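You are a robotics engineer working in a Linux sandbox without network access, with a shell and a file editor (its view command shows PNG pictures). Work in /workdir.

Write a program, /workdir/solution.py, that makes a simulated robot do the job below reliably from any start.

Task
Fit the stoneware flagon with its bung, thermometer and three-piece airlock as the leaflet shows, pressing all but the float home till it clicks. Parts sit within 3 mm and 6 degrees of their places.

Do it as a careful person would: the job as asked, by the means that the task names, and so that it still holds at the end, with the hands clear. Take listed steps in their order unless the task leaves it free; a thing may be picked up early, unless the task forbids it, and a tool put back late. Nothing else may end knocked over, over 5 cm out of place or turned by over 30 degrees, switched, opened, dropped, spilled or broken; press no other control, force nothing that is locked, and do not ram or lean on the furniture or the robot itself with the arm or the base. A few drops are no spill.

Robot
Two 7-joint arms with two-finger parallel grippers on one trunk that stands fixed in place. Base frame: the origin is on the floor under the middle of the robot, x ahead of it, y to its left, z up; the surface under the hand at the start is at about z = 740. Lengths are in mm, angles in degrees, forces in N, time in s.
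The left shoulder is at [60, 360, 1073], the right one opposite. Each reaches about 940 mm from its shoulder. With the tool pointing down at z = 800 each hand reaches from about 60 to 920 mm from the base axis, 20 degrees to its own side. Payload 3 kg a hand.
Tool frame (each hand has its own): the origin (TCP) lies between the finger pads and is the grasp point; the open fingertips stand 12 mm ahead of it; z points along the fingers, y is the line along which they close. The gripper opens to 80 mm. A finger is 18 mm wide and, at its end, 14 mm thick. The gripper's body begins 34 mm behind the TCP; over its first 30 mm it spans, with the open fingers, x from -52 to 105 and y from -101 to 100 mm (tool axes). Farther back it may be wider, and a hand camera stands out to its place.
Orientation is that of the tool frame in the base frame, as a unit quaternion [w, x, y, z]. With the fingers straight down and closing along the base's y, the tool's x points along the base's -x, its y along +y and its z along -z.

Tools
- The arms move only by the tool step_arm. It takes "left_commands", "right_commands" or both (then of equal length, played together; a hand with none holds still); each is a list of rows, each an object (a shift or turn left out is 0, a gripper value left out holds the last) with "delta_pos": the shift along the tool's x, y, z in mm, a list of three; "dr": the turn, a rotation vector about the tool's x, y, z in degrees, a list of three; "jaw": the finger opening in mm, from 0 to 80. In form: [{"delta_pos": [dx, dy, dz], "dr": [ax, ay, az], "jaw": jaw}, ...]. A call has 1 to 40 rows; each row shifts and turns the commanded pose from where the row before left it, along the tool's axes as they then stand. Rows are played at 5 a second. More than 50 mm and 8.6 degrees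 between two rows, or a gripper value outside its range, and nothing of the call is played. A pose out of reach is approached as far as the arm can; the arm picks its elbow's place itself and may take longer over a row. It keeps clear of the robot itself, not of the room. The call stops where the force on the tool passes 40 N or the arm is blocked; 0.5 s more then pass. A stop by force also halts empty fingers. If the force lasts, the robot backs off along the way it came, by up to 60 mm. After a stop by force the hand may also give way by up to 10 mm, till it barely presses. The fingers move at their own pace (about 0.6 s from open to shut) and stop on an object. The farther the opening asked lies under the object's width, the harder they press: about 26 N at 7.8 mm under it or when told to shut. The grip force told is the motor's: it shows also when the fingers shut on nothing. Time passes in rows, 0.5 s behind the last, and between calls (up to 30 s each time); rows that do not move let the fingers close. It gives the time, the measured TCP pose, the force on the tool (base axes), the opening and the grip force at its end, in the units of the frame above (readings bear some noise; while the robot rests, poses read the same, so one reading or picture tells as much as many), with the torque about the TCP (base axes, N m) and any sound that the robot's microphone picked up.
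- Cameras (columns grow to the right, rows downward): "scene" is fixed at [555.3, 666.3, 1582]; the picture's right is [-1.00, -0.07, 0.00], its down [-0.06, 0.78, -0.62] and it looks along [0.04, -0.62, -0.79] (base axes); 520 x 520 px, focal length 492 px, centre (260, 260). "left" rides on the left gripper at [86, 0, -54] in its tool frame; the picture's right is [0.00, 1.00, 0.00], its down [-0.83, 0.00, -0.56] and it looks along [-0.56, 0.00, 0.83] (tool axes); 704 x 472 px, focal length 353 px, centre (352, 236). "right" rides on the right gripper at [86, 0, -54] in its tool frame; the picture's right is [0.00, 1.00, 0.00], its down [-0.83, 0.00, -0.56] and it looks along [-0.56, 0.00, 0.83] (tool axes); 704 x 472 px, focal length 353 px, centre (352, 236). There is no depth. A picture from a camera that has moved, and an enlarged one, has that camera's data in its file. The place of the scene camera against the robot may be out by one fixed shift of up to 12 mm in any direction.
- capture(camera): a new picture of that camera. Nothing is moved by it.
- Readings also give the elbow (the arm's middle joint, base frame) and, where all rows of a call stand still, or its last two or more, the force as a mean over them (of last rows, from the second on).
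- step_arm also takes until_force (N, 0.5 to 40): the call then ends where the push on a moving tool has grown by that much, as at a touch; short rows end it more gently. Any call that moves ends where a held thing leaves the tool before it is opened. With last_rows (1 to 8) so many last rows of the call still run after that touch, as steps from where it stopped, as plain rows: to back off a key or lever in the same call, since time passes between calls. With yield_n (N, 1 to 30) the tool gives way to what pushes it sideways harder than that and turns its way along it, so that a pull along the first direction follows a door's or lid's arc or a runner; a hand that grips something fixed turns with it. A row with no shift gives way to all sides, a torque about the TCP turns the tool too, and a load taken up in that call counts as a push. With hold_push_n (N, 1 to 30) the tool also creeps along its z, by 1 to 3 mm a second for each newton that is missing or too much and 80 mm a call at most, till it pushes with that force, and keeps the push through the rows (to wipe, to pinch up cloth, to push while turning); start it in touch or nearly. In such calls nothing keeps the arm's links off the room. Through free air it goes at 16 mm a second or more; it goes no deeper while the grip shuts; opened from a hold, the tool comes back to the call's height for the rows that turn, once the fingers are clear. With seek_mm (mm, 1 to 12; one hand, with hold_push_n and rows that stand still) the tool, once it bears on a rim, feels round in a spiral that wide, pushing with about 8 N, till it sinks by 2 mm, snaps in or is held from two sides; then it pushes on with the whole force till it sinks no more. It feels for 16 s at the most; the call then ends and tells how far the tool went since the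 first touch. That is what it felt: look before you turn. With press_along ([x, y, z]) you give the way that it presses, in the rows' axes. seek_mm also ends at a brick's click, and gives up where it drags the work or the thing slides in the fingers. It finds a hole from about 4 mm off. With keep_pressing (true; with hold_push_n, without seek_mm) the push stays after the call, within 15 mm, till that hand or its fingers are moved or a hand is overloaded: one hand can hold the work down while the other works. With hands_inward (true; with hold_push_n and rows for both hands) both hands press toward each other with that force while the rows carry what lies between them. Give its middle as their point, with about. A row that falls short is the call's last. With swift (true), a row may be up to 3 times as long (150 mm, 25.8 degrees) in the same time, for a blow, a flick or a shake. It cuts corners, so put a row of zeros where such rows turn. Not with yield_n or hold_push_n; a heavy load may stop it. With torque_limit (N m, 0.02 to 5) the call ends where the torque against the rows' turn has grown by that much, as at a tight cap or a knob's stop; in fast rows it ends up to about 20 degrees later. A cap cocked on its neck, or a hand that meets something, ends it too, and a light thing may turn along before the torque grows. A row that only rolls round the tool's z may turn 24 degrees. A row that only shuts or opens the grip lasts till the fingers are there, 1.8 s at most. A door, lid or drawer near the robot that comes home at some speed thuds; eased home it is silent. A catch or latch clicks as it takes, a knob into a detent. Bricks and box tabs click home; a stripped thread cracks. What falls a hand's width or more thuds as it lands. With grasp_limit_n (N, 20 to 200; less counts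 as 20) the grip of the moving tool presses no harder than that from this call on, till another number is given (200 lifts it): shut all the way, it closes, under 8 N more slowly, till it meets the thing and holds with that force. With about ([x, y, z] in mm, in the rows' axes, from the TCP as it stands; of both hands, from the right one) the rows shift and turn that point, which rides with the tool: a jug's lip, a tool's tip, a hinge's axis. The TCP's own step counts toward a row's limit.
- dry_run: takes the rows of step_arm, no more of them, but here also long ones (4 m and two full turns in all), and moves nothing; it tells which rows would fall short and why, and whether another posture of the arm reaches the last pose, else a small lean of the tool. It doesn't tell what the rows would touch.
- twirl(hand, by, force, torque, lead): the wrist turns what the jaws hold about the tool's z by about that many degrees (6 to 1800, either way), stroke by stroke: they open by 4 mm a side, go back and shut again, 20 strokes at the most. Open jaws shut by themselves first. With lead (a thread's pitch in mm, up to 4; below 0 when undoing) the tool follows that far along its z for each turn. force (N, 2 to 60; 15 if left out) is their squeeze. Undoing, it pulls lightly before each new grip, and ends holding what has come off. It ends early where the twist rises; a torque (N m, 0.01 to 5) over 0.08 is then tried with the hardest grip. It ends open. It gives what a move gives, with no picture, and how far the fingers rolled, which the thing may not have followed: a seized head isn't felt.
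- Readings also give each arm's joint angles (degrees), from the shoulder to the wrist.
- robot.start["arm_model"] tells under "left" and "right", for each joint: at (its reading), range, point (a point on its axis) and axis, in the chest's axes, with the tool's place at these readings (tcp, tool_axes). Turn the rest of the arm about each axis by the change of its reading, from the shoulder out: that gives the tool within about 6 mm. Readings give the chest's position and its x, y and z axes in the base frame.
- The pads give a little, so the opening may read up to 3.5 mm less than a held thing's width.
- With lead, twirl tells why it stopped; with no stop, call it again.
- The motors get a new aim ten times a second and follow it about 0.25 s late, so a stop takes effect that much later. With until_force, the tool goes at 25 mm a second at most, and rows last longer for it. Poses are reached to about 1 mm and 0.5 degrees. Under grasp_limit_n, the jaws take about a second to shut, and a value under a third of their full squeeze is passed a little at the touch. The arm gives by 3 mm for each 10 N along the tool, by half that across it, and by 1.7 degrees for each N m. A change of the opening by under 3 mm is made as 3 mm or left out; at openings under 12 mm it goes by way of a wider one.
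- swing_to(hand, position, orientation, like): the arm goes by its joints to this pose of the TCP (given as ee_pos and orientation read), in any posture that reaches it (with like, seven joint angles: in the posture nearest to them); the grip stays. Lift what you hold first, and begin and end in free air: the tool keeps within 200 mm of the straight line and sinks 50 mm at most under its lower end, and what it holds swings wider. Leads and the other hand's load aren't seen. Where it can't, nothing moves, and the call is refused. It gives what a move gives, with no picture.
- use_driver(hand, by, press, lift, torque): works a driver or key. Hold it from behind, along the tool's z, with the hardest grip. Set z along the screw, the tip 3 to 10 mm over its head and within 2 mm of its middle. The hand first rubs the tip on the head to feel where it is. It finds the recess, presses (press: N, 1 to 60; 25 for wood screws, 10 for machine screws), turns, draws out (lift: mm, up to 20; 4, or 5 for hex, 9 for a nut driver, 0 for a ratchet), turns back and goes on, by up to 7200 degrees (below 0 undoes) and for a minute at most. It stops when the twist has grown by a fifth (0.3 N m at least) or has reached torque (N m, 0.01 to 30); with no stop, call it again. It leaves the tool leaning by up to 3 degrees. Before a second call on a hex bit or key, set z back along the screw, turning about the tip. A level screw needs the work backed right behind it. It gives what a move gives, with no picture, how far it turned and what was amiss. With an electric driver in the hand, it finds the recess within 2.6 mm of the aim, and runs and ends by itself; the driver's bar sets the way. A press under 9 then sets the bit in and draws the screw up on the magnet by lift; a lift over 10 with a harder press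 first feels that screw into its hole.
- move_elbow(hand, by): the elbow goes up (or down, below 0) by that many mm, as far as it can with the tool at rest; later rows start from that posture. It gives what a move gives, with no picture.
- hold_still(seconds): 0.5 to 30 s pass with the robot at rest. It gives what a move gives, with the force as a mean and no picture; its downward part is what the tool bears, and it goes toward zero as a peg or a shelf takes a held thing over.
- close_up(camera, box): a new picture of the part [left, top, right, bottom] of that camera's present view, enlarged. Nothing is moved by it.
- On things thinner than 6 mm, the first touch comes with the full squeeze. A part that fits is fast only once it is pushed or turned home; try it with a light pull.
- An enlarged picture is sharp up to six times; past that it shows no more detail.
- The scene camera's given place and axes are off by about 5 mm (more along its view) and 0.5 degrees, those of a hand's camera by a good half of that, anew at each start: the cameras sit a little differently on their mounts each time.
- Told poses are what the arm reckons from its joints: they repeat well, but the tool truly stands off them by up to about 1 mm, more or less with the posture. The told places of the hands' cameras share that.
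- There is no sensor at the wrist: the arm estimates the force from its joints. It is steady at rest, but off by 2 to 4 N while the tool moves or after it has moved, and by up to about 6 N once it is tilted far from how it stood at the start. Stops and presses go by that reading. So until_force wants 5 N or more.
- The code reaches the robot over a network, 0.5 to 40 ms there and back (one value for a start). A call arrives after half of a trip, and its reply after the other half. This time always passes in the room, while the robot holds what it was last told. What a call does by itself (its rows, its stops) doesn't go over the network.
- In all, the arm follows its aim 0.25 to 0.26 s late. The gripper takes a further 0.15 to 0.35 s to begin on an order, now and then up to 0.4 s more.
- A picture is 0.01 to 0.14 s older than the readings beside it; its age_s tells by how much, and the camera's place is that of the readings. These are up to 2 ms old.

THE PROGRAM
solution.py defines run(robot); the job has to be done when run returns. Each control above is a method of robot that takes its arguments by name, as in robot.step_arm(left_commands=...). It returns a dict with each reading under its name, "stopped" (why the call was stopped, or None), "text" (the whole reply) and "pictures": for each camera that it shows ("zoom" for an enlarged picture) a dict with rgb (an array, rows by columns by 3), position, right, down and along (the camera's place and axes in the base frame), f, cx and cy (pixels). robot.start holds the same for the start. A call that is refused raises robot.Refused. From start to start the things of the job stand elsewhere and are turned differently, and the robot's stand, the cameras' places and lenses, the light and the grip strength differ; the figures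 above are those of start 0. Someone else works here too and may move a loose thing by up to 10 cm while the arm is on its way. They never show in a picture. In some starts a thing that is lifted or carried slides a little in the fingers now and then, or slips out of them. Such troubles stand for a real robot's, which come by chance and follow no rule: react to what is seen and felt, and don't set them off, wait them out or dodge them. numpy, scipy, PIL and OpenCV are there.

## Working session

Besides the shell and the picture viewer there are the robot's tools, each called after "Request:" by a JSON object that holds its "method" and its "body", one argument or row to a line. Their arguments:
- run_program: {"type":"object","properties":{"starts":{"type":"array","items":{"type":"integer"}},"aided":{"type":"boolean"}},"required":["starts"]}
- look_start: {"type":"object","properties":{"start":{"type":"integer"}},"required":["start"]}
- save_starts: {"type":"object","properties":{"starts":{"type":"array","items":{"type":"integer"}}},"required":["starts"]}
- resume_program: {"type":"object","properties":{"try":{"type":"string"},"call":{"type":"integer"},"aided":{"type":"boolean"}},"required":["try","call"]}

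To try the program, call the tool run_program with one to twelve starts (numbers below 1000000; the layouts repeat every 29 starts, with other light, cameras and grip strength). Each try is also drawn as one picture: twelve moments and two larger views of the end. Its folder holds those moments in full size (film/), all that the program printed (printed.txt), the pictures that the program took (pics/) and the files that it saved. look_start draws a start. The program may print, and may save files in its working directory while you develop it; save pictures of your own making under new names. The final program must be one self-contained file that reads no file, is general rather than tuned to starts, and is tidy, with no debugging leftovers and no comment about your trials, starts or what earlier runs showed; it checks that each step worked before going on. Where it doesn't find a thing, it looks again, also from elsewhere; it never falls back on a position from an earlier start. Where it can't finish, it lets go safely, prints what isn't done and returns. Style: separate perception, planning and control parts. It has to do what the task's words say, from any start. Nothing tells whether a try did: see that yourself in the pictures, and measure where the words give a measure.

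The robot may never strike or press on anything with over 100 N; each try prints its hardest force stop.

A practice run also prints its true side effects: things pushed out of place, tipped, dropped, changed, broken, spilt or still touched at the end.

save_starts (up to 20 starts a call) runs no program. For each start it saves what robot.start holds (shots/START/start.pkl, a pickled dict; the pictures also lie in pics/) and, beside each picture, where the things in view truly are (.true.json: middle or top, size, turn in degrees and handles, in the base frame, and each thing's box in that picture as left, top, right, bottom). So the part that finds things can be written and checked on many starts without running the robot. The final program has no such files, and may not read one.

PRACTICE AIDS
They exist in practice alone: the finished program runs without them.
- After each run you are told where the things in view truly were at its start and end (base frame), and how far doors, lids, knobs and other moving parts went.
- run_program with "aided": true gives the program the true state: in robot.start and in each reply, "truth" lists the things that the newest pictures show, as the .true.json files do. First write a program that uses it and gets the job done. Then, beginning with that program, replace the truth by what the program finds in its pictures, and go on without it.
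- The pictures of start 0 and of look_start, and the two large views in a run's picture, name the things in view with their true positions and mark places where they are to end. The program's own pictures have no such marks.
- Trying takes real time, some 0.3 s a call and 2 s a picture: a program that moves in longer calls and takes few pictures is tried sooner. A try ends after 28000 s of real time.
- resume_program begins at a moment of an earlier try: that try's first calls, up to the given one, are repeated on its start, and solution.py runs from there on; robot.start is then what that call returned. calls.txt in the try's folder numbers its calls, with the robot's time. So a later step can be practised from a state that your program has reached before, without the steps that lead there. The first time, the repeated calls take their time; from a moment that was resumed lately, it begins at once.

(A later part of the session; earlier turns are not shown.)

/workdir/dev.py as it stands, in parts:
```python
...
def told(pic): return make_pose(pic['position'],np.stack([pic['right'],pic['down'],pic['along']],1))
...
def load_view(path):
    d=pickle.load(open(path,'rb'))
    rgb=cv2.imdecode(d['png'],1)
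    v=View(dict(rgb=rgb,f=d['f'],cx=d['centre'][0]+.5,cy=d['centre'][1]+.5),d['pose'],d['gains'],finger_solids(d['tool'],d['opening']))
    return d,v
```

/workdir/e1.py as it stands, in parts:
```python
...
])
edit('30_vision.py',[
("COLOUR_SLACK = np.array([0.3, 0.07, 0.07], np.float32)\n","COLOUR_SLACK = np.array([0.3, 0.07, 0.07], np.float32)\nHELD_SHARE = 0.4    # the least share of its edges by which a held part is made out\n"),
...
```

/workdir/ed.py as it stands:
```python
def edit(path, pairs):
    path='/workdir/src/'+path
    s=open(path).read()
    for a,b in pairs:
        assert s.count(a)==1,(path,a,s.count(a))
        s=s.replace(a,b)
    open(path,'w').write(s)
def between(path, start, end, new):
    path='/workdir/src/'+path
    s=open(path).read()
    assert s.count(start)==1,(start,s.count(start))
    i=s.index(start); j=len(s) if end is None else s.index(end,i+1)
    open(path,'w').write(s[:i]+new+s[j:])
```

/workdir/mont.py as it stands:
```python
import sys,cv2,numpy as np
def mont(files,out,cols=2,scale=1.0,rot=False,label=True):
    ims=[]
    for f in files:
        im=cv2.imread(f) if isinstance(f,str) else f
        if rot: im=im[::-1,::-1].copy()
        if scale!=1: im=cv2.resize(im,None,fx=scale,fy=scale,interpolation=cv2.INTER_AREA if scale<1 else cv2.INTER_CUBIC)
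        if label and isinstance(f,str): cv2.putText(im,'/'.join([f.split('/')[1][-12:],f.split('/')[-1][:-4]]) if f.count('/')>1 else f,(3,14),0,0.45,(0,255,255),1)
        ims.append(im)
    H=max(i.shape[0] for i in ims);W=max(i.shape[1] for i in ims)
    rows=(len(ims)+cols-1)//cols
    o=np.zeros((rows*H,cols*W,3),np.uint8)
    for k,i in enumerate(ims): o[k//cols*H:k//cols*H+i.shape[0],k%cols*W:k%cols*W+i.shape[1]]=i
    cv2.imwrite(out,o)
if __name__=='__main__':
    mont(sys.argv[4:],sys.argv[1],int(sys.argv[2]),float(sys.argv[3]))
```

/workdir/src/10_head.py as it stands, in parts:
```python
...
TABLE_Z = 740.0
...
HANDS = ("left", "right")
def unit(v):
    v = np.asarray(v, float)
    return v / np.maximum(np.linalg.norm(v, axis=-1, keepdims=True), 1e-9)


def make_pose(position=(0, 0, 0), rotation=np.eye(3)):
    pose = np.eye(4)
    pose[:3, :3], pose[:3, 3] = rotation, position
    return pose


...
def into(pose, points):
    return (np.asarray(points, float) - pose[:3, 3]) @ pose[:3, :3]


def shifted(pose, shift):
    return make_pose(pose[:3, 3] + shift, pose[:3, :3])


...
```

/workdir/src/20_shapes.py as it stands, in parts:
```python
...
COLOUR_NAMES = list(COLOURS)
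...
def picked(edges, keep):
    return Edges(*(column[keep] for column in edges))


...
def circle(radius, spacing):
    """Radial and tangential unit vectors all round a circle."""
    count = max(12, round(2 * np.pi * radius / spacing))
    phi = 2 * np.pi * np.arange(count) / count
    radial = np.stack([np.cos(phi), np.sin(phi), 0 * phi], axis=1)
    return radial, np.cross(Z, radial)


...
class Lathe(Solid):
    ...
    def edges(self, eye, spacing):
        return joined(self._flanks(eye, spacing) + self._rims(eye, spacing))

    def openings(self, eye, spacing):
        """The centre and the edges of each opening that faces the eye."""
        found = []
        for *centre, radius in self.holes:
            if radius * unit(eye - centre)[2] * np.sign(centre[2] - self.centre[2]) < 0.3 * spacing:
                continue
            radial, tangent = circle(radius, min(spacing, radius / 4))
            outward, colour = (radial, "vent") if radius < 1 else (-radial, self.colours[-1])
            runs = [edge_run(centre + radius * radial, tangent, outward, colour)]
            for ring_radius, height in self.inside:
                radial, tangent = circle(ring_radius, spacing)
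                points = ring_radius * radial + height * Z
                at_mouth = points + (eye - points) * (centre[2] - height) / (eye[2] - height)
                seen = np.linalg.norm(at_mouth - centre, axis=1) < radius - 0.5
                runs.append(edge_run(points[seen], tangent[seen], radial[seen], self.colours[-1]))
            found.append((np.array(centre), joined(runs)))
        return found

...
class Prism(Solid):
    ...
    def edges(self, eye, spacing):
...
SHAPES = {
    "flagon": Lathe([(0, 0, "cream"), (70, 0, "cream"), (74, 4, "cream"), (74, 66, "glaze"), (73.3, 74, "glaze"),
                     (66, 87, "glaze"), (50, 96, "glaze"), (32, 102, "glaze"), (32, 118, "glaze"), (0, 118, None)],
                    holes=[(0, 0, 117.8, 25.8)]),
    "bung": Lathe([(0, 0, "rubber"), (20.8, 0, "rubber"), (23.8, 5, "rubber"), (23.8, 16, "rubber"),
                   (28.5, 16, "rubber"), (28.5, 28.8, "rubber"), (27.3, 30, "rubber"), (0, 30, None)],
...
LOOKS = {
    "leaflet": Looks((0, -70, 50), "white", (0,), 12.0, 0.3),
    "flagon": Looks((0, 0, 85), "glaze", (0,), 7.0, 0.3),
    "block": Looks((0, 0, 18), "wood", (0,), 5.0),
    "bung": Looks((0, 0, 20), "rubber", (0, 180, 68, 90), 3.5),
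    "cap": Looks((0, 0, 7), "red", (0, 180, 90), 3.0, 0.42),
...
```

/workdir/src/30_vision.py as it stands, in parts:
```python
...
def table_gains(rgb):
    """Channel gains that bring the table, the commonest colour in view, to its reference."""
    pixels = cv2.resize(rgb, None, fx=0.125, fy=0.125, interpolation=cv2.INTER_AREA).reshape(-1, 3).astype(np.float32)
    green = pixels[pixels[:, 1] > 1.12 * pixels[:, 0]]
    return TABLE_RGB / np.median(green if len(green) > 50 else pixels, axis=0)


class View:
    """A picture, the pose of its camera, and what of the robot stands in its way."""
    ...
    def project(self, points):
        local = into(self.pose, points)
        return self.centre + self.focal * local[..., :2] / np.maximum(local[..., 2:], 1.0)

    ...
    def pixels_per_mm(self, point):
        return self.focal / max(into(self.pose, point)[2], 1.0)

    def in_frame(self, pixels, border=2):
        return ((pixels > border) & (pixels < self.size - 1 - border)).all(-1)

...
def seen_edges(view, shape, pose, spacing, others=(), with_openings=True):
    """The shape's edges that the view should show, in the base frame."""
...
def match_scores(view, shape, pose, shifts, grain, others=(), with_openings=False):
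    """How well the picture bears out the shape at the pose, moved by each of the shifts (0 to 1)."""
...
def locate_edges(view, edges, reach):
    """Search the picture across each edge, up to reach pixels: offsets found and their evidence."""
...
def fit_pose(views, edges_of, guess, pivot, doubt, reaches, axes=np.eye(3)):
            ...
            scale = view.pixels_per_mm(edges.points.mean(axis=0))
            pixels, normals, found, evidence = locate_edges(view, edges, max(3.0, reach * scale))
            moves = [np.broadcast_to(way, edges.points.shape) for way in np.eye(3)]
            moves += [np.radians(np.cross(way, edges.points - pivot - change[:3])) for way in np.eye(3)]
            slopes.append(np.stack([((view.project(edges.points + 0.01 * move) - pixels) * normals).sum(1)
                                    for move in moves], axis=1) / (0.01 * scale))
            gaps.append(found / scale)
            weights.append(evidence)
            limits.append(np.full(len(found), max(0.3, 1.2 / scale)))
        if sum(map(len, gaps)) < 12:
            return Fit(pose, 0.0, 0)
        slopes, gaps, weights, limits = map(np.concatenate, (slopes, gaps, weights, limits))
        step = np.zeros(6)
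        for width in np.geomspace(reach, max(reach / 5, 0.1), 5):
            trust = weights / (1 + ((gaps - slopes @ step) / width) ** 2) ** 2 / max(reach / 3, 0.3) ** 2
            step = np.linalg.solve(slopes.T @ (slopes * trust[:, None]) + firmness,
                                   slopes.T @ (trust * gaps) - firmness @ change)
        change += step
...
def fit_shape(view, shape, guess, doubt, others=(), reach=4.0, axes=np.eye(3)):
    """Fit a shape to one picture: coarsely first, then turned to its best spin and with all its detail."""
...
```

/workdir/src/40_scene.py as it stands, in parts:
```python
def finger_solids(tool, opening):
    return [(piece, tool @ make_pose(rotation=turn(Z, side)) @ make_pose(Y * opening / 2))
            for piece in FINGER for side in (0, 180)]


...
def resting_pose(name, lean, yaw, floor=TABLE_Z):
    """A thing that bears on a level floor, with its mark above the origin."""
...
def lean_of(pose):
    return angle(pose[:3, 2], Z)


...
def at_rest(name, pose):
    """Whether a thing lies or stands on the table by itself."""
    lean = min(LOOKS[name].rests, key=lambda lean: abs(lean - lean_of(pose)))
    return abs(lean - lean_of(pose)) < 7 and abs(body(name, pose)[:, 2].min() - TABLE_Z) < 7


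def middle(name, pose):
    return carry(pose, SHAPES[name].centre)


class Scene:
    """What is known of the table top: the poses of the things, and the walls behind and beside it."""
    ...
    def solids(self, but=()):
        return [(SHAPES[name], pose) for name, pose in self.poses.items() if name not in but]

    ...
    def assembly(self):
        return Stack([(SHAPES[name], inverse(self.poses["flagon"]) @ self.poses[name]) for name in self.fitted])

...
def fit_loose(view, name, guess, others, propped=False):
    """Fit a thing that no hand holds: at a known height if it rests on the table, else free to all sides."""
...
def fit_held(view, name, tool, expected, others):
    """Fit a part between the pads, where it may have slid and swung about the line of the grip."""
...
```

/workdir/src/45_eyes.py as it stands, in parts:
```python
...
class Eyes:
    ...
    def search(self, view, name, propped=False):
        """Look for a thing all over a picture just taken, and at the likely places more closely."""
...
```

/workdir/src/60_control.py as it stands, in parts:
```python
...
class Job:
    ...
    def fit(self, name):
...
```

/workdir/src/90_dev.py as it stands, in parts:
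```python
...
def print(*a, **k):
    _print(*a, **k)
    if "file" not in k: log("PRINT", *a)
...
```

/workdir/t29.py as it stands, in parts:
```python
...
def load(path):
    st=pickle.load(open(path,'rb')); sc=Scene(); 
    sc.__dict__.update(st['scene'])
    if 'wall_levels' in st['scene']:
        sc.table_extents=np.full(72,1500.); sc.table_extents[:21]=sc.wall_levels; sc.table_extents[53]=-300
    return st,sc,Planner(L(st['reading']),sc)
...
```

View /workdir/v/t58.png

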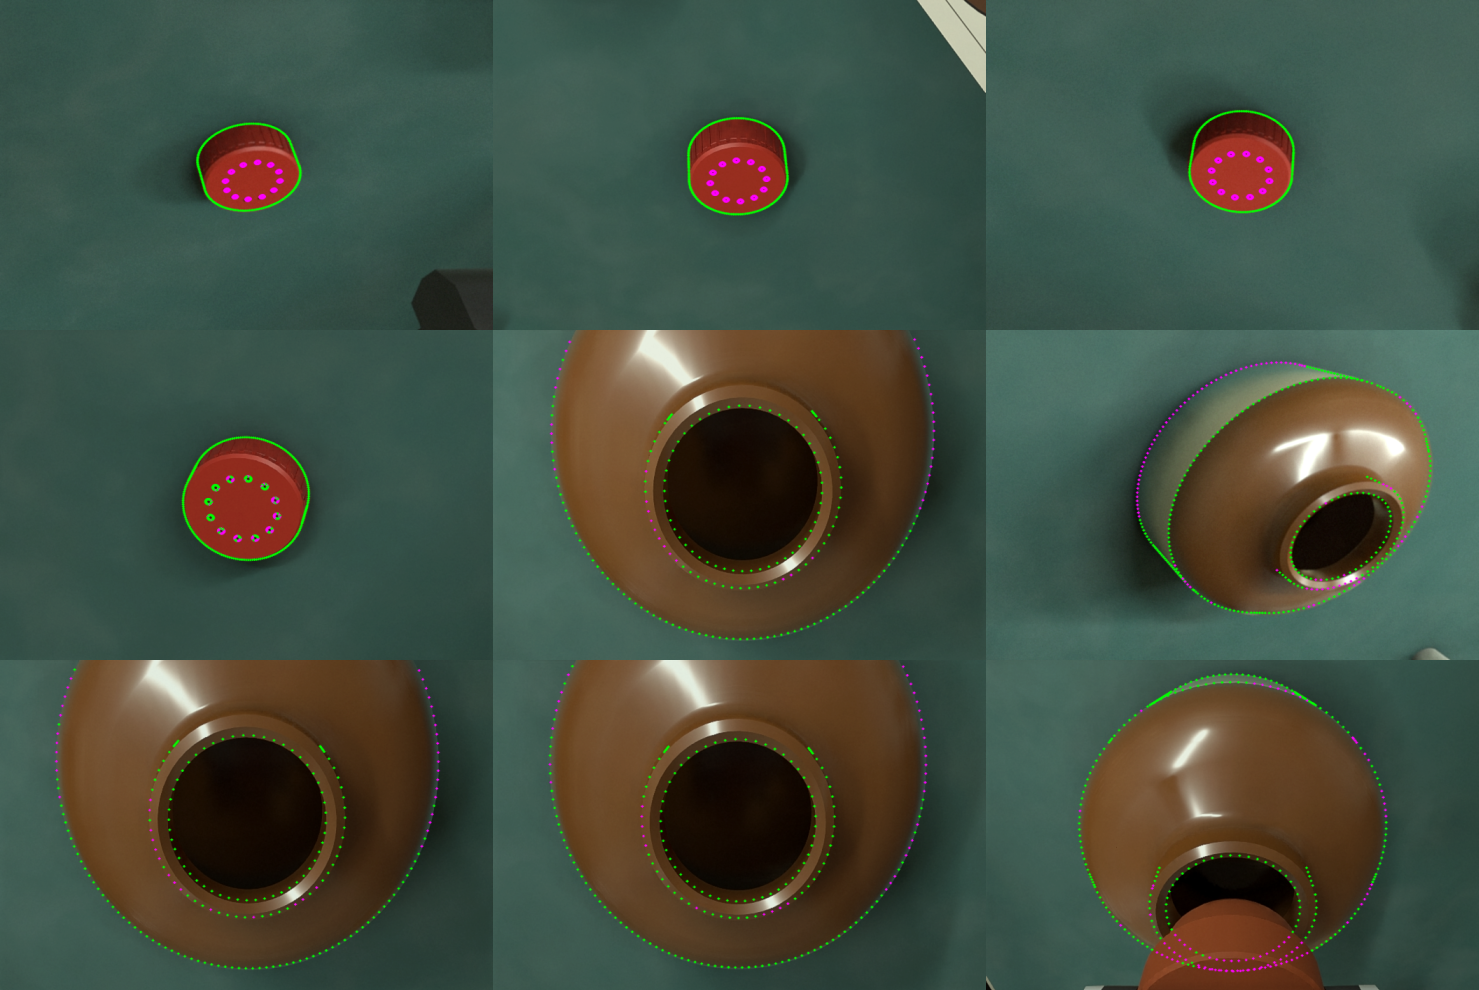

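```bash
cd /workdir && cp solution.py v/solution_v1_21of21.py && cp -r src src_bak6 && cat src/90_dev.py; ls runs/044_*/ | head -30; ls runs/*/*.pkl | wc -l; du -sh runs; df -h /workdir | tail -1
```

```text
# ---- development harness (not part of the final program)
import pickle, time, traceback
_LOG = open("log.txt", "w")
_NAMES = {'stoneware flagon': 'flagon', 'airlock float': 'float', 'two-hole bung': 'bung', 'thermometer': 'thermometer',
          'airlock cup': 'cup', 'airlock cap': 'cap', 'oak block': 'block', 'leaflet': 'leaflet'}
_TRUTH, _STATE = {}, {"n": 0, "clock": 0, "pic": 0}
np.set_printoptions(precision=1, suppress=True, linewidth=200)
def log(*a): print(f"[{_STATE['n']} t{_STATE['clock']:.0f}]", *a, file=_LOG, flush=True)
_print = print
def print(*a, **k):
    _print(*a, **k)
    if "file" not in k: log("PRINT", *a)
_call = Link.call
def _logged_call(self, control, **arguments):
    _STATE["n"] += 1
    try: reply = _call(self, control, **arguments)
    except Setback as e:
        log("REFUSED", control, e); raise
    _STATE["clock"] = self.reading["clock"]
    if control in ("capture", "close_up"):
        _TRUTH.clear()
        for t in reply.get("truth") or []: _TRUTH[_NAMES.get(t["name"])] = t
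    if control == "dry_run": log("  dry", len(next(iter(arguments.values()))), reply["text"][:230].replace("\n", " "))
    if control in ("move_elbow", "swing_to"): log("  " + control, arguments["hand"][0], np.round(reply[arguments["hand"] + "_joint angles"]).astype(int))
    if control == "step_arm":
        hand = "left" if "left_commands" in arguments else "right"
        extra = [l[:250] for l in reply["text"].splitlines() if not l.startswith(("left", "right", "chest", "clock", "stops so far"))]
        log("  step", hand[0], len(arguments[hand + "_commands"]), np.array(reply[hand + "_ee_pos"]), "F", self.force(hand), "w", self.opening(hand),
            "J", np.round(reply[hand + "_joint angles"]).astype(int), "el", np.round(reply[hand + "_elbow"]).astype(int), extra or "")
    return reply
Link.call = _logged_call
def _error(name, pose):
    t = _TRUTH.get(name)
    if not t: return ""
    tilt = angle(pose[:3, 2], Z)
    return f"ERR {middle(name, pose) - t['centre']} tilt {tilt:.1f}/{t['tilt']}"
def _picture(view, name, pose, tag, others, shape):
    im = np.clip(view.rgb[:, :, ::-1], 0, 255).astype("u1").copy()
    e = seen_edges(view, shape, pose, 4 / view.pixels_per_mm(middle(name, pose)), list(others) + view.screens)
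    for u, v in view.project(e.points):
        if abs(u) < 5000 and abs(v) < 5000: cv2.circle(im, (int(u * 16), int(v * 16)), 10, (0, 255, 255), -1, cv2.LINE_AA, 4)
    cv2.putText(im, f"{_STATE['n']} {tag}", (4, 18), 0, 0.6, (255, 255, 0), 2)
    cv2.imwrite(f"o{_STATE['n']:04d}_{name}.jpg", im)
_FITS = []
_fit_shape = fit_shape
def fit_shape(view, shape, guess, doubt, others=(), *a, **k):
    out = _fit_shape(view, shape, guess, doubt, others, *a, **k)
    _FITS.append((out[1], view, ([n for n in SHAPES if SHAPES[n] is shape] + ['flagon'])[0], out[0], others, guess, shape, out))
    return out
def _wrap_eyes(method):
    plain = getattr(Eyes, method)
    def wrapped(self, *a, **k):
        _FITS.clear(); t0 = time.time()
        out = plain(self, *a, **k)
        if time.time() - t0 > 5: log("SLOW", method, a[1:], round(time.time() - t0))
        if _FITS:
            share, view, name, pose, others, guess, shape, fit = max(_FITS, key=(lambda f: f[0]) if method == 'search' else (lambda f: support(f[7])))
            extra = ""
            if method == "measure_hold":
                hold = self.scene.grips[a[0]][1]; pose = self.link.tool(a[0]) @ hold
                extra = f"pad {into(hold, Z * PAD_Z)} tip {hold[:3, 3]} tilt {upright_tilt(hold):.1f} roll {np.degrees(hold[1, 2]):.1f}"
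            if method == "find_at_seat": extra = f"off seat {middle(name, pose) - middle(name, self.scene.seat(name))}"
            if isinstance(shape, Stack): extra = f"holes {bearing(pose[:3, 0]):.1f} true {_TRUTH.get('bung', {}).get('yaw')} " + _error("bung", pose @ make_pose(Z * 102))
            log(method, name, out is not None and out is not False, "shares", [round(f[0], 2) for f in _FITS], "n", fit.count, middle(name, pose), _error(name, pose), extra)
            _picture(view, name, pose, f"{method} {share:.2f}", others, shape)
            if method != "search":
                rgb = (view.rgb / self.gains[view.hand]).round().astype("u1")
                pickle.dump(dict(method=method, name=name, png=cv2.imencode(".png", rgb)[1], f=view.focal, centre=view.centre, pose=view.pose, gains=self.gains[view.hand],
                                 tool=self.link.tool(view.hand), opening=self.link.opening(view.hand), poses=dict(self.scene.poses), grips=dict(self.scene.grips),
                                 fitted=list(self.scene.fitted), guess=_FITS[0][5], fit=pose, truth=dict(_TRUTH)), open(f"v{_STATE['n']:04d}.pkl", "wb"))
        elif method != "search": log(method, a[:1], out)
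        return out
    setattr(Eyes, method, wrapped)
for _m in ("confirm", "search", "measure_hold", "find_at_seat", "calibrate"): _wrap_eyes(_m)
def _wrap_planner(method):
    plain = getattr(Planner, method)
    def wrapped(self, *a):
        t0 = time.time(); out = plain(self, *a)
        log("PLAN", method, a, out if not isinstance(out, Option) else (round(out.cost, 1), out.hand, out.station, "theta", out.push if out.hold is None else round(upright_tilt(out.hold)), "short", out.short), f"{time.time() - t0:.1f}s")
        return out
    setattr(Planner, method, wrapped)
for _m in ("pick_to_fit", "pick_to_move", "place_held", "set_down_held", "tamp", "sweep", "hole_line_for_cup"): _wrap_planner(_m)
_sunk = Job.sunk
def _logged_sunk(self, hand):
    out = _sunk(self, hand)
    if _STATE.get("sunk") != _STATE["n"]: log("SUNK", round(out, 1))
    _STATE["sunk"] = _STATE["n"]
    return out
Job.sunk = _logged_sunk
_forget = Scene.forget
def _logged_forget(self, name):
    log("forget", name); _forget(self, name)
Scene.forget = _logged_forget
_is_gone = Scene.is_gone
def _logged_gone(self, view, name):
    out = _is_gone(self, view, name)
    if out:
        log("GONE", name, _error(name, self.poses[name])); _picture(view, name, self.poses[name], "gone", [], SHAPES[name])
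    return out
Scene.is_gone = _logged_gone
import os
_attempt = Job.attempt
def _saved_attempt(self, name):
    state = dict(scene=self.scene.__dict__, eyes={k: v for k, v in self.eyes.__dict__.items() if k not in ("link", "scene")},
                 reading={k: v for k, v in self.link.reading.items() if k != "pictures"}, clicks=self.link.clicks, n=_STATE["n"], calibrated=self.calibrated)
    pickle.dump(state, open(f"state{_STATE['n']:04d}_{name}.pkl", "wb"))
    log("ATTEMPT", name)
    return _attempt(self, name)
Job.attempt = _saved_attempt
_run = run
def run(robot):
    if not os.path.exists("/workdir/resume.pkl"):
        return _run(robot)
    state = pickle.load(open("/workdir/resume.pkl", "rb"))
    job = Job.__new__(Job)
    job.link, job.scene, job.eyes = Link(robot), Scene(), Eyes.__new__(Eyes)
    job.link.reading = {**state["reading"], **robot.start}; job.link.clicks = state["clicks"]
    job.scene.__dict__.update(state["scene"]); job.eyes.__dict__.update(state["eyes"], link=job.link, scene=job.scene)
    job.planner = Planner(job.link, job.scene); job.arms = Arms(job.link, job.scene, job.planner); job.calibrated = state["calibrated"]; job.viewed = Counter(); job.grip_uses = 0
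    if "wall_levels" in state["scene"]:
        job.scene.table_extents[:] = 1500; job.scene.table_extents[:21] = job.scene.wall_levels; job.scene.table_extents[53] = -300
        job.scene.handled = {n for n in PARTS if n not in job.scene.poses}
    _STATE["n"] = state["n"]
    if os.path.exists("/workdir/script.py"):
        return exec(open("/workdir/script.py").read(), {**globals(), "job": job})
    print(list(itertools.takewhile(job.fit, [name for name in PARTS if name not in job.scene.fitted])))
    job.finish()
runs/044_start153/:
calls.txt
film
film.png
log.txt
o0012_leaflet.jpg
o0013_flagon.jpg
o0014_block.jpg
o0015_bung.jpg
o0016_cap.jpg
o0017_thermometer.jpg
o0018_cup.jpg
o0019_float.jpg
o0036_bung.jpg
o0039_bung.jpg
o0041_bung.jpg
o0045_bung.jpg
o0051_flagon.jpg
o0052_bung.jpg
o0055_flagon.jpg
o0056_bung.jpg
o0061_bung.jpg
o0077_bung.jpg
o0086_thermometer.jpg
o0089_thermometer.jpg
o0091_thermometer.jpg
o0095_thermometer.jpg
o0101_flagon.jpg
o0102_thermometer.jpg
o0105_flagon.jpg
5889
6.1G	runs
/dev/vda        252G  7.7G   74G  10% /
```

```bash
cd /workdir && grep -h -E "\] (confirm|search|measure_hold|find_at_seat) " runs/044_start153/log.txt | head -12 | cut -c1-220; cat > t59.py <<'EOF'
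import glob,re,collections,numpy as np
D=collections.defaultdict(list)
for f in sorted(glob.glob('runs/0[34]*_start*/log.txt')):
    if f[5:8]<'033': continue
    for l in open(f):
        m=re.match(r'\[(\d+) t\d+\] (confirm|search|measure_hold|find_at_seat) (\w+) (True|False) shares \[(.*?)\] n (\d+) \[(.*?)\] (?:ERR \[(.*?)\])?(.*)',l)
        if not m: continue
        sh=max(float(x) for x in m[5].split(','))
        err=np.linalg.norm([float(x) for x in m[8].split()]) if m[8] else np.nan
        name=m[3]+('+' if 'holes' in m[9] else '')
        D[m[2],name].append((sh,err,m[4]=='True',f[5:-8],m[1]))
for k in sorted(D):
    a=D[k]; lim=80 if k[1]=='leaflet' else 8
    t=np.array([x[0] for x in a if x[1]<lim]); fa=np.array([x[0] for x in a if x[1]>=lim and not x[2]]); fp=[x for x in a if x[1]>=lim and x[2]]
    rej=sum(1 for x in a if x[1]<lim and not x[2])
    print(k,len(a),'true pct',np.percentile(t,[0,2,10,50]).round(2) if len(t) else None,'rej',rej,'| false n',len(fa),np.percentile(fa,[50,90,100]).round(2) if len(fa) else '', 'accepted far',len(fp))
EOF
python3 t59.py
```

```text
[12 t11] search leaflet True shares [0.83] n 71 [957.7 278.  828.3]  
[13 t11] search flagon True shares [0.7] n 293 [729.  54. 799.] ERR [-1. -2. -0.] tilt 0.1/0 
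[14 t11] search block True shares [0.85] n 184 [ 749.9 -174.   758. ]  
[15 t11] search bung True shares [0.81, 0.38, 0.21, 0.47] n 310 [708.3 223.2 755. ] ERR [-0.7 -1.8 -0. ] tilt 0.0/0 
[16 t11] search cap True shares [0.75, 0.85, 0.84, 0.73, 0.19, 0.73] n 213 [562.7 209.6 746.5] ERR [-1.3 -1.4 -0.5] tilt 180.0/0 
[17 t11] search thermometer True shares [0.85, 0.24, 0.33] n 127 [ 767.4 -206.2  800.8] ERR [-1.6 -2.2  0.8] tilt 1.9/2 
[18 t11] search cup True shares [0.72, 0.75, 0.06, 0.04] n 253 [ 668.9 -103.2  756.7] ERR [-9.1 26.8  0.7] tilt 91.4/90 
[19 t11] search float True shares [1.0, 1.0, 0.74, 0.74, 1.0, 1.0] n 192 [619.8 137.4 758.8] ERR [-1.2 -1.6 -0.2] tilt 180.0/0 
[36 t38] confirm bung True shares [0.98] n 246 [708.8 224.5 755. ] ERR [-0.2 -0.5  0. ] tilt 0.0/0 
[39 t43] confirm bung True shares [0.91] n 283 [708.9 224.7 755. ] ERR [-0.1 -0.3 -0. ] tilt 0.0/0 
[41 t45] confirm bung True shares [0.85] n 303 [708.9 224.5 755. ] ERR [-0.1 -0.5 -0. ] tilt 0.0/0 
[45 t49] measure_hold bung True shares [0.78, 0.79, 0.43, 0.78, 0.79, 0.45, 0.44, 0.78] n 286 [708.5 224.8 784.7] ERR [-0.5 -0.2 -0.3] tilt 0.2/0 pad [-0.2 -0.  27.6] tip [-0.2  0.  30.6] tilt 0.0 roll 0.2
('confirm', 'bung') 190 true pct [0.45 0.79 0.82 0.88] rej 0 | false n 5 [0.   0.06 0.06] accepted far 0
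('confirm', 'cap') 187 true pct [0.74 0.84 0.91 0.96] rej 0 | false n 2 [0. 0. 0.] accepted far 0
('confirm', 'cup') 210 true pct [0.45 0.56 0.78 0.85] rej 0 | false n 4 [0.02 0.07 0.09] accepted far 0
('confirm', 'flagon') 128 true pct [0.33 0.36 0.41 0.54] rej 0 | false n 1 [0.03 0.03 0.03] accepted far 0
('confirm', 'flagon+') 439 true pct [0.62 0.67 0.7  0.78] rej 0 | false n 0  accepted far 0
('confirm', 'float') 182 true pct [0.76 0.86 0.98 1.  ] rej 0 | false n 5 [0. 0. 0.] accepted far 0
('confirm', 'thermometer') 190 true pct [0.36 0.78 0.81 0.88] rej 1 | false n 0  accepted far 0
('find_at_seat', 'bung') 62 true pct [0.86 0.87 0.9  0.96] rej 0 | false n 0  accepted far 0
('find_at_seat', 'cap') 295 true pct [0.79 0.82 0.94 0.97] rej 0 | false n 234 [0.   0.17 0.4 ] accepted far 0
('find_at_seat', 'cup') 63 true pct [0.59 0.61 0.64 0.7 ] rej 0 | false n 1 [0.08 0.08 0.08] accepted far 0
('find_at_seat', 'float') 63 true pct [0.29 0.46 0.51 0.91] rej 1 | false n 0  accepted far 0
('find_at_seat', 'thermometer') 67 true pct [0.72 0.72 0.74 0.85] rej 0 | false n 4 [0.09 0.14 0.15] accepted far 0
('measure_hold', 'bung') 255 true pct [0.56 0.61 0.71 0.8 ] rej 0 | false n 1 [0.35 0.35 0.35] accepted far 0
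('measure_hold', 'cap') 245 true pct [0.8  0.86 0.93 0.98] rej 0 | false n 0  accepted far 0
('measure_hold', 'cup') 266 true pct [0.52 0.56 0.64 0.81] rej 0 | false n 0  accepted far 0
('measure_hold', 'float') 189 true pct [0.58 0.71 0.88 0.97] rej 0 | false n 0  accepted far 0
('measure_hold', 'thermometer') 251 true pct [0.56 0.71 0.81 0.9 ] rej 0 | false n 0  accepted far 0
('search', 'block') 89 true pct [0.52 0.53 0.55 0.76] rej 2 | false n 1 [0.32 0.32 0.32] accepted far 0
('search', 'bung') 70 true pct [0.58 0.77 0.79 0.83] rej 0 | false n 0  accepted far 0
('search', 'cap') 202 true pct [0.7  0.76 0.81 0.88] rej 53 | false n 59 [0.29 0.39 0.48] accepted far 12
('search', 'cup') 117 true pct [0.71 0.71 0.76 0.92] rej 4 | false n 25 [0.23 0.35 0.72] accepted far 17
('search', 'flagon') 63 true pct [0.47 0.48 0.56 0.62] rej 0 | false n 0  accepted far 0
('search', 'float') 85 true pct [0.89 0.93 0.97 0.99] rej 4 | false n 13 [0.4  0.79 1.  ] accepted far 1
('search', 'leaflet') 66 true pct None rej 0 | false n 1 [0.11 0.11 0.11] accepted far 0
('search', 'thermometer') 82 true pct [0.65 0.68 0.71 0.87] rej 0 | false n 13 [0.29 0.43 0.62] accepted far 0
```

```bash
cd /workdir && cat > t60.py <<'EOF'
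from dev import *
import re,os
from multiprocessing import Pool
def pic(path):
    p=json.load(open(path[:-4]+'.json')); p['rgb']=cv2.imread(path)[:,:,::-1]; return p
def views(run,name):
    m=re.search(r'search %s True shares \[.*?\] n \d+ \[(.*?)\]'%name,open(run+'/log.txt').read())
    if not m or not os.path.exists(run+'/pics/000_left.png'): return
    c=np.array([float(x) for x in m[1].split()]); hand='left'
    G={h:table_gains(pic(f'{run}/pics/000_{h}.png')['rgb']) for h in HANDS}
    for f in sorted(glob.glob(run+'/pics/*.png'))[3:32]:
        if 'zoom' not in f: hand=f.split('_')[-1][:-4]; continue
        p=json.load(open(f[:-4]+'.json')); l=into(told(p),c); uv=np.array([p['cx'],p['cy']])+p['f']*l[:2]/l[2]
        if np.abs(uv-[352,236]).max()<45: p=pic(f); yield f,View(p,told(p),G[hand]),c
def one(run):
    out=[]
    for f,v,c in views(run,'cap'):
        sh=SHAPES['cap']; fit=fit_shape(v,sh,make_pose([*c[:2],TABLE_Z]),(8,8,.05,.05,.05,10),[],6.)
        e=seen_edges(v,sh,fit.pose,.67); sc=v.pixels_per_mm(c)
        px,nr,found,ev=locate_edges(v,e,max(3,.5*sc)); ok=(ev>.15)&(abs(found/sc)<max(.3,1.2/sc)); vent=e.colours==COLOUR_NAMES.index('vent')
        d=v.eye-c
        if ok[~vent].mean()>.4 and vent.any(): out.append((f,np.linalg.norm(d)/(0.9*unit(d)[2]),fit.share,ok[vent].mean(),ok[~vent].mean()))
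    return out
if __name__=='__main__':
    runs=[r for r in sorted(glob.glob('runs/0[34]*_start*')) if r[5:8]>='033' and os.path.exists(r+'/log.txt')]
    with Pool(2) as p: R=sum(p.map(one,runs),[])
    a=np.array([r[1:] for r in R]); print(len(a))
    for lo,hi in zip([0,300,400,500,600,700,800,900,1100],[300,400,500,600,700,800,900,1100,3000]):
        b=a[(a[:,0]>=lo)&(a[:,0]<hi)]
        if len(b): print(lo,hi,len(b),'share',np.percentile(b[:,1],[0,20,50]),'vents',np.percentile(b[:,2],[0,20,50]),'outline',np.percentile(b[:,3],[0,20,50]))
EOF
python3 t60.py; grep -c "search cap False" runs/03[3-9]*/log.txt runs/04*/log.txt | grep -v ":0" | sed 's/runs.//;s/.log.txt//' | tr '\n' ' '
```

```text
50
400 500 4 share [0.89 0.91 0.95] vents [1. 1. 1.] outline [0.73 0.79 0.89]
500 600 16 share [0.3  0.39 0.57] vents [0.   0.06 0.4 ] outline [0.64 0.72 0.79]
600 700 9 share [0.28 0.39 0.74] vents [0.   0.11 0.62] outline [0.41 0.67 0.77]
700 800 7 share [0.25 0.3  0.35] vents [0.   0.   0.02] outline [0.59 0.7  0.77]
800 900 2 share [0.52 0.54 0.58] vents [0.45 0.45 0.45] outline [0.59 0.65 0.74]
900 1100 5 share [0.28 0.31 0.31] vents [0. 0. 0.] outline [0.7  0.73 0.76]
1100 3000 7 share [0.24 0.26 0.27] vents [0.   0.   0.01] outline [0.56 0.63 0.65]
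034_start33:3 034_start35:3 034_start38:2 034_start39:2 034_start41:42 034_start45:2 035_start35:6 035_start39:2 036_start43:2 036_start58:1 036_start59:1 036_start62:4 036_start63:2 036_start64:3 038_start67:1 038_start68:1 038_start69:1 038_start74:2 038_start76:14 040_start87:1 042_start105:1 042_start89:1 042_start90:1 042_start91:4 042_start93:3 042_start97:2 043_start122:3 043_start135:1 044_start164:1 
```

```bash
cd /workdir && python3 - <<'EOF'
from ed import *
edit('20_shapes.py',[('''        """The centre and the edges of each opening that faces the eye."""
        found = []
        for *centre, radius in self.holes:
            if radius * unit(eye - centre)[2] * np.sign(centre[2] - self.centre[2]) < 0.3 * spacing:
                continue
''','''        """The centre and the edges of each opening that faces the eye and looks wide enough to be made out."""
        found = []
        for *centre, radius in self.holes:
            half_width = radius * unit(eye - centre)[2] * np.sign(centre[2] - self.centre[2])
            if half_width < max(0.3 * spacing, np.linalg.norm(eye - centre) / 480):
                continue
''')])
edit('30_vision.py',[('''            limits.append(np.full(len(found), max(0.3, 1.2 / scale)))
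''','''            spread = np.linalg.norm(edges.points.std(axis=0))   # the camera's errors grow with the thing's size
            limits.append(np.full(len(found), max(0.3, 1.2 / scale, spread / 100)))
''')])
EOF
cat > t61.py <<'EOF'
from t60 import *
def one(run):
    out=[]
    for name in ('cap','bung','flagon','block'):
        for f,v,c in views(run,name):
            if name=='block':
                g=max((resting_pose(name,0,y) for y in range(0,180,8)),key=lambda p:match_scores(v,SHAPES[name],shifted(p,c*[1,1,0]),np.zeros((1,3)),5.)[0]); fits=[fit_loose(v,name,shifted(g,c*[1,1,0]),[])]
            else: fits=[fit_loose(v,name,shifted(resting_pose(name,l,0),c*[1,1,0]),[]) for l in LOOKS[name].rests[:2]]
            fit=max(fits,key=lambda f:f.share); out.append((name,f,fit.share,lean_of(fit.pose)))
    return out
runs=[r for r in sorted(glob.glob('runs/0[34]*_start*')) if r[5:8]>='033' and os.path.exists(r+'/log.txt')]
with Pool(2) as p: R=sum(p.map(one,runs),[])
for n in ('cap','bung','flagon','block'):
    a=np.array([r[2:] for r in R if r[0]==n]); print(n,len(a),np.percentile(a[:,0],[0,5,20,50]),'not upright',(a[:,1]>10).sum(),[(r[1][5:],round(r[2],2),round(r[3])) for r in R if r[0]==n and (r[3]>10 or r[2]<LOOKS[n].good+.05)])
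EOF
python3 t61.py; python3 t58.py | cut -c1-60
```

```text
cap 53 [0.16 0.4  0.66 0.78] not upright 0 [('040_start87/pics/068_zoom.png', 0.16, 0), ('043_start122/pics/018_zoom.png', 0.37, 0), ('043_start122/pics/044_zoom.png', 0.38, 0), ('043_start131/pics/018_zoom.png', 0.42, 0)]
bung 124 [0.   0.21 0.32 0.49] not upright 2 [('037_start65/pics/017_zoom.png', 0.56, 0), ('037_start65/pics/045_zoom.png', 0.37, 0), ('037_start65/pics/050_zoom.png', 0.25, 0), ('037_start65/pics/052_zoom.png', 0.27, 0), ('038_start66/pics/017_zoom.png', 0.47, 0), ('038_start66/pics/043_zoom.png', 0.32, 0), ('038_start66/pics/048_zoom.png', 0.26, 0), ('038_start66/pics/050_zoom.png', 0.22, 0), ('038_start67/pics/016_zoom.png', 0.57, 0), ('038_start67/pics/045_zoom.png', 0.41, 0), ('038_start67/pics/049_zoom.png', 0.24, 0), ('038_start67/pics/051_zoom.png', 0.23, 0), ('038_start68/pics/017_zoom.png', 0.47, 0), ('038_start69/pics/017_zoom.png', 0.55, 0), ('038_start69/pics/047_zoom.png', 0.57, 0), ('038_start69/pics/051_zoom.png', 0.49, 0), ('038_start69/pics/053_zoom.png', 0.43, 0), ('038_start72/pics/042_zoom.png', 0.56, 0), ('038_start72/pics/046_zoom.png', 0.45, 0), ('038_start72/pics/048_zoom.png', 0.35, 0), ('038_start73/pics/048_zoom.png', 0.41, 0), ('038_start74/pics/044_zoom.png', 0.43, 0), ('038_start74/pics/049_zoom.png', 0.23, 0), ('038_start74/pics/051_zoom.png', 0.22, 0), ('038_start75/pics/050_zoom.png', 0.46, 0), ('038_start75/pics/052_zoom.png', 0.42, 0), ('038_start76/pics/017_zoom.png', 0.44, 0), ('038_start76/pics/058_zoom.png', 0.36, 0), ('038_start76/pics/062_zoom.png', 0.34, 0), ('040_start87/pics/049_zoom.png', 0.5, 0), ('040_start87/pics/053_zoom.png', 0.43, 0), ('040_start87/pics/055_zoom.png', 0.26, 0), ('040_start99/pics/017_zoom.png', 0.55, 0), ('040_start99/pics/047_zoom.png',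 0.57, 0), ('040_start99/pics/051_zoom.png', 0.31, 0), ('040_start99/pics/053_zoom.png', 0.33, 0), ('041_start88/pics/016_zoom.png', 0.56, 0), ('041_start88/pics/043_zoom.png', 0.55, 0), ('041_start88/pics/047_zoom.png', 0.4, 0), ('041_start88/pics/049_zoom.png', 0.29, 0), ('042_start102/pics/047_zoom.png', 0.4, 0), ('042_start102/pics/049_zoom.png', 0.34, 0), ('042_start103/pics/016_zoom.png', 0.48, 0), ('042_start103/pics/042_zoom.png', 0.37, 0), ('042_start103/pics/046_zoom.png', 0.2, 0), ('042_start103/pics/048_zoom.png', 0.18, 0), ('042_start104/pics/017_zoom.png', 0.53, 0), ('042_start104/pics/045_zoom.png', 0.34, 0), ('042_start104/pics/050_zoom.png', 0.36, 0), ('042_start104/pics/052_zoom.png', 0.26, 0), ('042_start105/pics/051_zoom.png', 0.0, 0), ('042_start106/pics/048_zoom.png', 0.4, 0), ('042_start106/pics/050_zoom.png', 0.28, 0), ('042_start89/pics/017_zoom.png', 0.57, 0), ('042_start89/pics/054_zoom.png', 0.5, 0), ('042_start89/pics/056_zoom.png', 0.46, 0), ('042_start90/pics/017_zoom.png', 0.41, 0), ('042_start90/pics/056_zoom.png', 0.5, 0), ('042_start90/pics/061_zoom.png', 0.0, 0), ('042_start92/pics/057_zoom.png', 0.54, 0), ('042_start92/pics/059_zoom.png', 0.48, 0), ('042_start93/pics/017_zoom.png', 0.56, 0), ('042_start93/pics/061_zoom.png', 0.38, 0), ('042_start93/pics/063_zoom.png', 0.39, 0), ('043_start118/pics/017_zoom.png', 0.51, 0), ('043_start118/pics/042_zoom.png', 0.41, 180), ('043_start118/pics/047_zoom.png', 0.28, 0), ('043_start118/pics/049_zoom.png', 0.27, 0), ('043_start122/pics/017_zoom.png', 0.56, 0), ('043_start122/pics/058_zoom.png', 0.43, 0), ('043_start122/pics/063_zoom.png', 0.34, 0), ('043_start122/pics/065_zoom.png', 0.27, 0), ('043_start131/pics/017_zoom.png', 0.49, 0), ('043_start131/pics/049_zoom.png', 0.33, 0), ('043_start131/pics/053_zoom.png',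 0.21, 0), ('043_start131/pics/055_zoom.png', 0.26, 0), ('043_start135/pics/046_zoom.png', 0.38, 0), ('043_start135/pics/050_zoom.png', 0.29, 0), ('043_start135/pics/052_zoom.png', 0.21, 180), ('044_start153/pics/046_zoom.png', 0.54, 0), ('044_start153/pics/048_zoom.png', 0.37, 0), ('044_start164/pics/049_zoom.png', 0.0, 0)]
flagon 60 [0.21 0.29 0.36 0.53] not upright 0 [('037_start65/pics/064_zoom.png', 0.34, 0), ('038_start66/pics/015_zoom.png', 0.3, 0), ('038_start66/pics/062_zoom.png', 0.3, 0), ('038_start66/pics/066_zoom.png', 0.29, 0), ('038_start69/pics/015_zoom.png', 0.21, 0), ('041_start88/pics/065_zoom.png', 0.31, 0), ('042_start102/pics/064_zoom.png', 0.29, 0), ('042_start104/pics/064_zoom.png', 0.34, 0), ('043_start118/pics/015_zoom.png', 0.33, 0), ('043_start131/pics/015_zoom.png', 0.29, 0), ('043_start135/pics/069_zoom.png', 0.32, 0)]
block 26 [0.11 0.38 0.49 0.79] not upright 0 [('038_start66/pics/016_zoom.png', 0.45, 0), ('038_start67/pics/015_zoom.png', 0.11, 0), ('038_start68/pics/016_zoom.png', 0.54, 0), ('038_start69/pics/016_zoom.png', 0.38, 0), ('038_start76/pics/035_zoom.png', 0.57, 0), ('040_start87/pics/016_zoom.png', 0.49, 0), ('042_start97/pics/016_zoom.png', 0.49, 0), ('043_start118/pics/016_zoom.png', 0.43, 0), ('043_start131/pics/016_zoom.png', 0.41, 0), ('043_start131/pics/034_zoom.png', 0.49, 0), ('043_start131/pics/040_zoom.png', 0.5, 0)]
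{'left': array([0.91, 0.94, 0.88], dtype=float32), 'right': 
033 cap 0.76 202 [807.51 -32.42 740.01] 0 ev>.15 1.0 inner [
040 cap 0.8 209 [803.25 -30.5  739.99] 0 ev>.15 1.0 inner [ 
046 cap 0.75 213 [805.01 -31.49 740.01] 0 ev>.15 1.0 inner [
062 cap 0.82 213 [800.97 -34.04 740.  ] 0 ev>.15 1.0 inner [
091 flagon 0.53 211 [467.9   21.57 739.98] 0 ev>.15 0.81 inn
099 flagon 0.41 354 [466.63  20.41 740.01] 0 ev>.15 0.74 inn
106 flagon 0.47 210 [467.38  21.8  739.98] 0 ev>.15 0.79 inn
150 flagon 0.47 212 [466.48  21.51 739.98] 0 ev>.15 0.82 inn
154 flagon 0.57 318 [466.24  20.75 740.02] 0 ev>.15 0.7 inne
```

```bash
cd /workdir && cat > t62.py <<'EOF'
import glob,pickle,types,sys,numpy as np,cv2,collections
from multiprocessing import Pool
def load(dirn):
    m=types.ModuleType(dirn); sys.modules[dirn]=m
    exec(''.join(open(f).read() for f in sorted(glob.glob(dirn+'/[1-8]*.py'))),m.__dict__); return m
OLD,NEW=load('src_bak6'),load('src')
def refit(M,d):
    v=M.View(dict(rgb=cv2.imdecode(d['png'],1),f=d['f'],cx=d['centre'][0]+.5,cy=d['centre'][1]+.5),d['pose'],d['gains'],M.finger_solids(d['tool'],d['opening']))
    name=d['name']
    if d['method']!='measure_hold':
        v.screens+=[(M.SHAPES[n],d['tool']@h) for n,h in d['grips'].values()]
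    others=[(M.SHAPES[k],p) for k,p in d['poses'].items() if k!=name]
    if d['method']=='measure_hold': return M.fit_held(v,name,d['tool'],d['guess'],others)
    if d['method']=='find_at_seat': return M.fit_shape(v,M.SHAPES[name],d['guess'],(1.5,1.5,1.5,2,2,10) if name!='float' else (1.5,1.5,.1,.1,.1,10),others,3.)
    if name=='flagon' and d['fitted']:
        sc=M.Scene(); sc.poses=d['poses']; sc.fitted=d['fitted']
        return M.fit_shape(v,sc.assembly(),d['guess'],(8,8,.05,.05,.05,10),sc.solids(but=sc.fitted),5.)
    return M.fit_loose(v,name,d['guess'],others,not M.at_rest(name,d['guess']))
def one(f):
    d=pickle.load(open(f,'rb')); name=d['name']
    if name not in d['truth'] or (d['method']=='measure_hold' and name not in('cap','thermometer')): return None
    out=[]
    for M in (OLD,NEW):
        fit=refit(M,d); out+=[fit.share,np.linalg.norm(M.middle(name,fit.pose)-d['truth'][name]['centre'])]
    return (d['method'],name+'+'*(name=='flagon' and bool(d['fitted']))),f,out
files=sorted(glob.glob('runs/04*/v*.pkl'))
with Pool(2) as p: R=[r for r in p.map(one,files,8) if r]
D=collections.defaultdict(list)
for k,f,o in R: D[k].append(o)
for k in sorted(D):
    a=np.array(D[k]); t=a[a[:,1]<8]; fa=a[a[:,1]>=8]
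    print(k,len(t),'old',np.percentile(t[:,0],[0,10,50]).round(2),'new',np.percentile(t[:,2],[0,10,50]).round(2),'max err',t[:,1].max().round(1),t[:,3].max().round(1),'false',fa[:,[0,2]].max(0).round(2) if len(fa) else '')
EOF
time python3 t62.py
```

```text
('confirm', 'bung') 67 old [0.64 0.83 0.89] new [0.64 0.83 0.89] max err 1.7 1.7 false [0.06 0.06]
('confirm', 'cap') 63 old [0.42 0.87 0.95] new [0.42 0.87 0.95] max err 2.5 2.5 false 
('confirm', 'cup') 74 old [0.47 0.69 0.89] new [0.47 0.69 0.89] max err 1.6 1.6 false [0.02 0.02]
('confirm', 'flagon') 43 old [0.36 0.43 0.56] new [0.4  0.48 0.66] max err 1.7 1.7 false 
('confirm', 'flagon+') 148 old [0.64 0.7  0.8 ] new [0.64 0.7  0.8 ] max err 1.8 1.8 false 
('confirm', 'float') 64 old [0.8 0.9 1. ] new [0.8 0.9 1. ] max err 1.8 1.8 false [0. 0.]
('confirm', 'thermometer') 72 old [0.54 0.81 0.87] new [0.54 0.81 0.87] max err 1.8 1.8 false 
('find_at_seat', 'bung') 21 old [0.87 0.89 0.96] new [0.87 0.89 0.96] max err 1.9 1.9 false 
('find_at_seat', 'cap') 21 old [0.8  0.89 0.97] new [0.8  0.89 0.97] max err 1.5 1.5 false 
('find_at_seat', 'cup') 21 old [0.63 0.64 0.73] new [0.63 0.64 0.73] max err 1.4 1.4 false 
('find_at_seat', 'float') 21 old [0.44 0.49 0.91] new [0.44 0.49 0.91] max err 1.3 1.3 false 
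('find_at_seat', 'thermometer') 21 old [0.69 0.71 0.79] new [0.69 0.71 0.79] max err 1.7 1.7 false [0.01 0.01]
('measure_hold', 'cap') 84 old [0.52 0.79 0.98] new [0.52 0.79 0.98] max err 1.7 1.7 false 
('measure_hold', 'thermometer') 85 old [0.7  0.8  0.88] new [0.7  0.82 0.89] max err 2.8 2.8 false 
real	2m14.813s
user	4m13.669s
sys	0m8.796s
```

```bash
cd /workdir && cat > t63.py <<'EOF'
from dev import *
from multiprocessing import Pool
def one(f):
    d=pickle.load(open(f,'rb'))
    if not((d['name']=='flagon' and not d['fitted'] and d['method']=='confirm') or (d['name']=='float' and d['method']=='find_at_seat')): return None
    d,v=load_view(f); name=d['name']; sh=SHAPES[name]
    if name not in d['truth']: return None
    v.screens+=[(SHAPES[n],d['tool']@h) for n,h in d['grips'].values()]
    others=[(SHAPES[k],p) for k,p in d['poses'].items() if k!=name]
    fit=fit_loose(v,name,d['guess'],others) if name=='flagon' else fit_shape(v,sh,d['guess'],(1.5,1.5,.1,.1,.1,10),others,3.)
    if np.linalg.norm(middle(name,fit.pose)-d['truth'][name]['centre'])>8: return None
    e=seen_edges(v,sh,fit.pose,max(sh.size/30,2.5/v.pixels_per_mm(middle(name,fit.pose))),others+v.screens); e=picked(e,v.in_frame(v.project(e.points),4))
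    sc=v.pixels_per_mm(e.points.mean(0)); px,nr,found,ev=locate_edges(v,e,max(3,0.5*sc))
    lim=max(.3,1.2/sc,np.linalg.norm(e.points.std(0))/100)
    im=np.clip(v.rgb[:,:,::-1],0,255).astype('u1').copy()
    for (u,w),k,g in zip(px,ev,found/sc): cv2.circle(im,(int(u*16),int(w*16)),20,(255,0,255) if k<=.15 else (0,255,0) if abs(g)<lim else (0,255,255) if g>0 else (255,255,0),-1,cv2.LINE_AA,4)
    cv2.putText(im,f'{f[5:-4]} {fit.share:.2f}',(4,20),0,.7,(255,255,255),2)
    px,nr,found,ev=locate_edges(v,e,max(3,1.5*sc))
    return name,fit.share,im,into(fit.pose,e.points),found/sc,ev
files=[f for f in sorted(glob.glob('runs/0[34]*/v*.pkl')) if f[5:8]>='036']
with Pool(2) as p: R=[r for r in p.map(one,files,8) if r]
ims=[]
for n in('flagon','float'):
    L=sorted((r for r in R if r[0]==n),key=lambda r:r[1]); print(n,len(L),np.percentile([r[1] for r in L],[0,5,20,50])); ims+=[r[2] for r in L[:6]]
mont(ims,'v/t63.png',3,0.7)
L=[r for r in R if r[0]=='flagon']; P=np.vstack([r[3] for r in L]); g=np.concatenate([r[4] for r in L]); ev=np.concatenate([r[5] for r in L])
key=np.round(np.c_[np.hypot(P[:,0],P[:,1]),P[:,2]],1)
for k,c in zip(*np.unique(key,axis=0,return_counts=True)):
    if c>150: m=(key==k).all(1); print(k,c,'ev',(ev[m]>.15).mean().round(2),np.percentile(g[m&(ev>.15)],[10,25,50,75,90]) if (m&(ev>.15)).any() else '')
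EOF
python3 t63.py
```

```text
flagon 93 [0.4  0.46 0.54 0.63]
float 47 [0.28 0.46 0.54 0.91]
[ 25.8 117.8] 3817 ev 0.98 [-0.3  -0.18 -0.08 -0.01  0.08]
[ 32.  103.6] 184 ev 0.97 [-1.19 -0.53 -0.13  0.74  0.99]
[ 32.  106.8] 184 ev 0.98 [-1.15 -0.69 -0.15  0.42  0.9 ]
[ 32. 110.] 184 ev 0.99 [-0.77 -0.55 -0.16 -0.01  0.63]
[ 32.  113.2] 184 ev 0.92 [-0.31 -0.17 -0.07  0.02  0.36]
[ 32.  116.4] 184 ev 0.91 [-0.21 -0.13 -0.05  0.04  0.15]
[ 32. 118.] 2877 ev 0.75 [-0.34 -0.15 -0.03  0.04  0.15]
[66. 87.] 1958 ev 0.79 [-1.61 -1.31 -0.34 -0.02  0.1 ]
[73.3 74. ] 6091 ev 0.78 [-1.45 -1.07 -0.74 -0.36 -0.06]
[74.  4.] 812 ev 0.91 [-0.2  -0.14 -0.07 -0.01  0.06]
[74. 66.] 1380 ev 0.86 [-1.17 -0.72 -0.22 -0.06  0.01]
```

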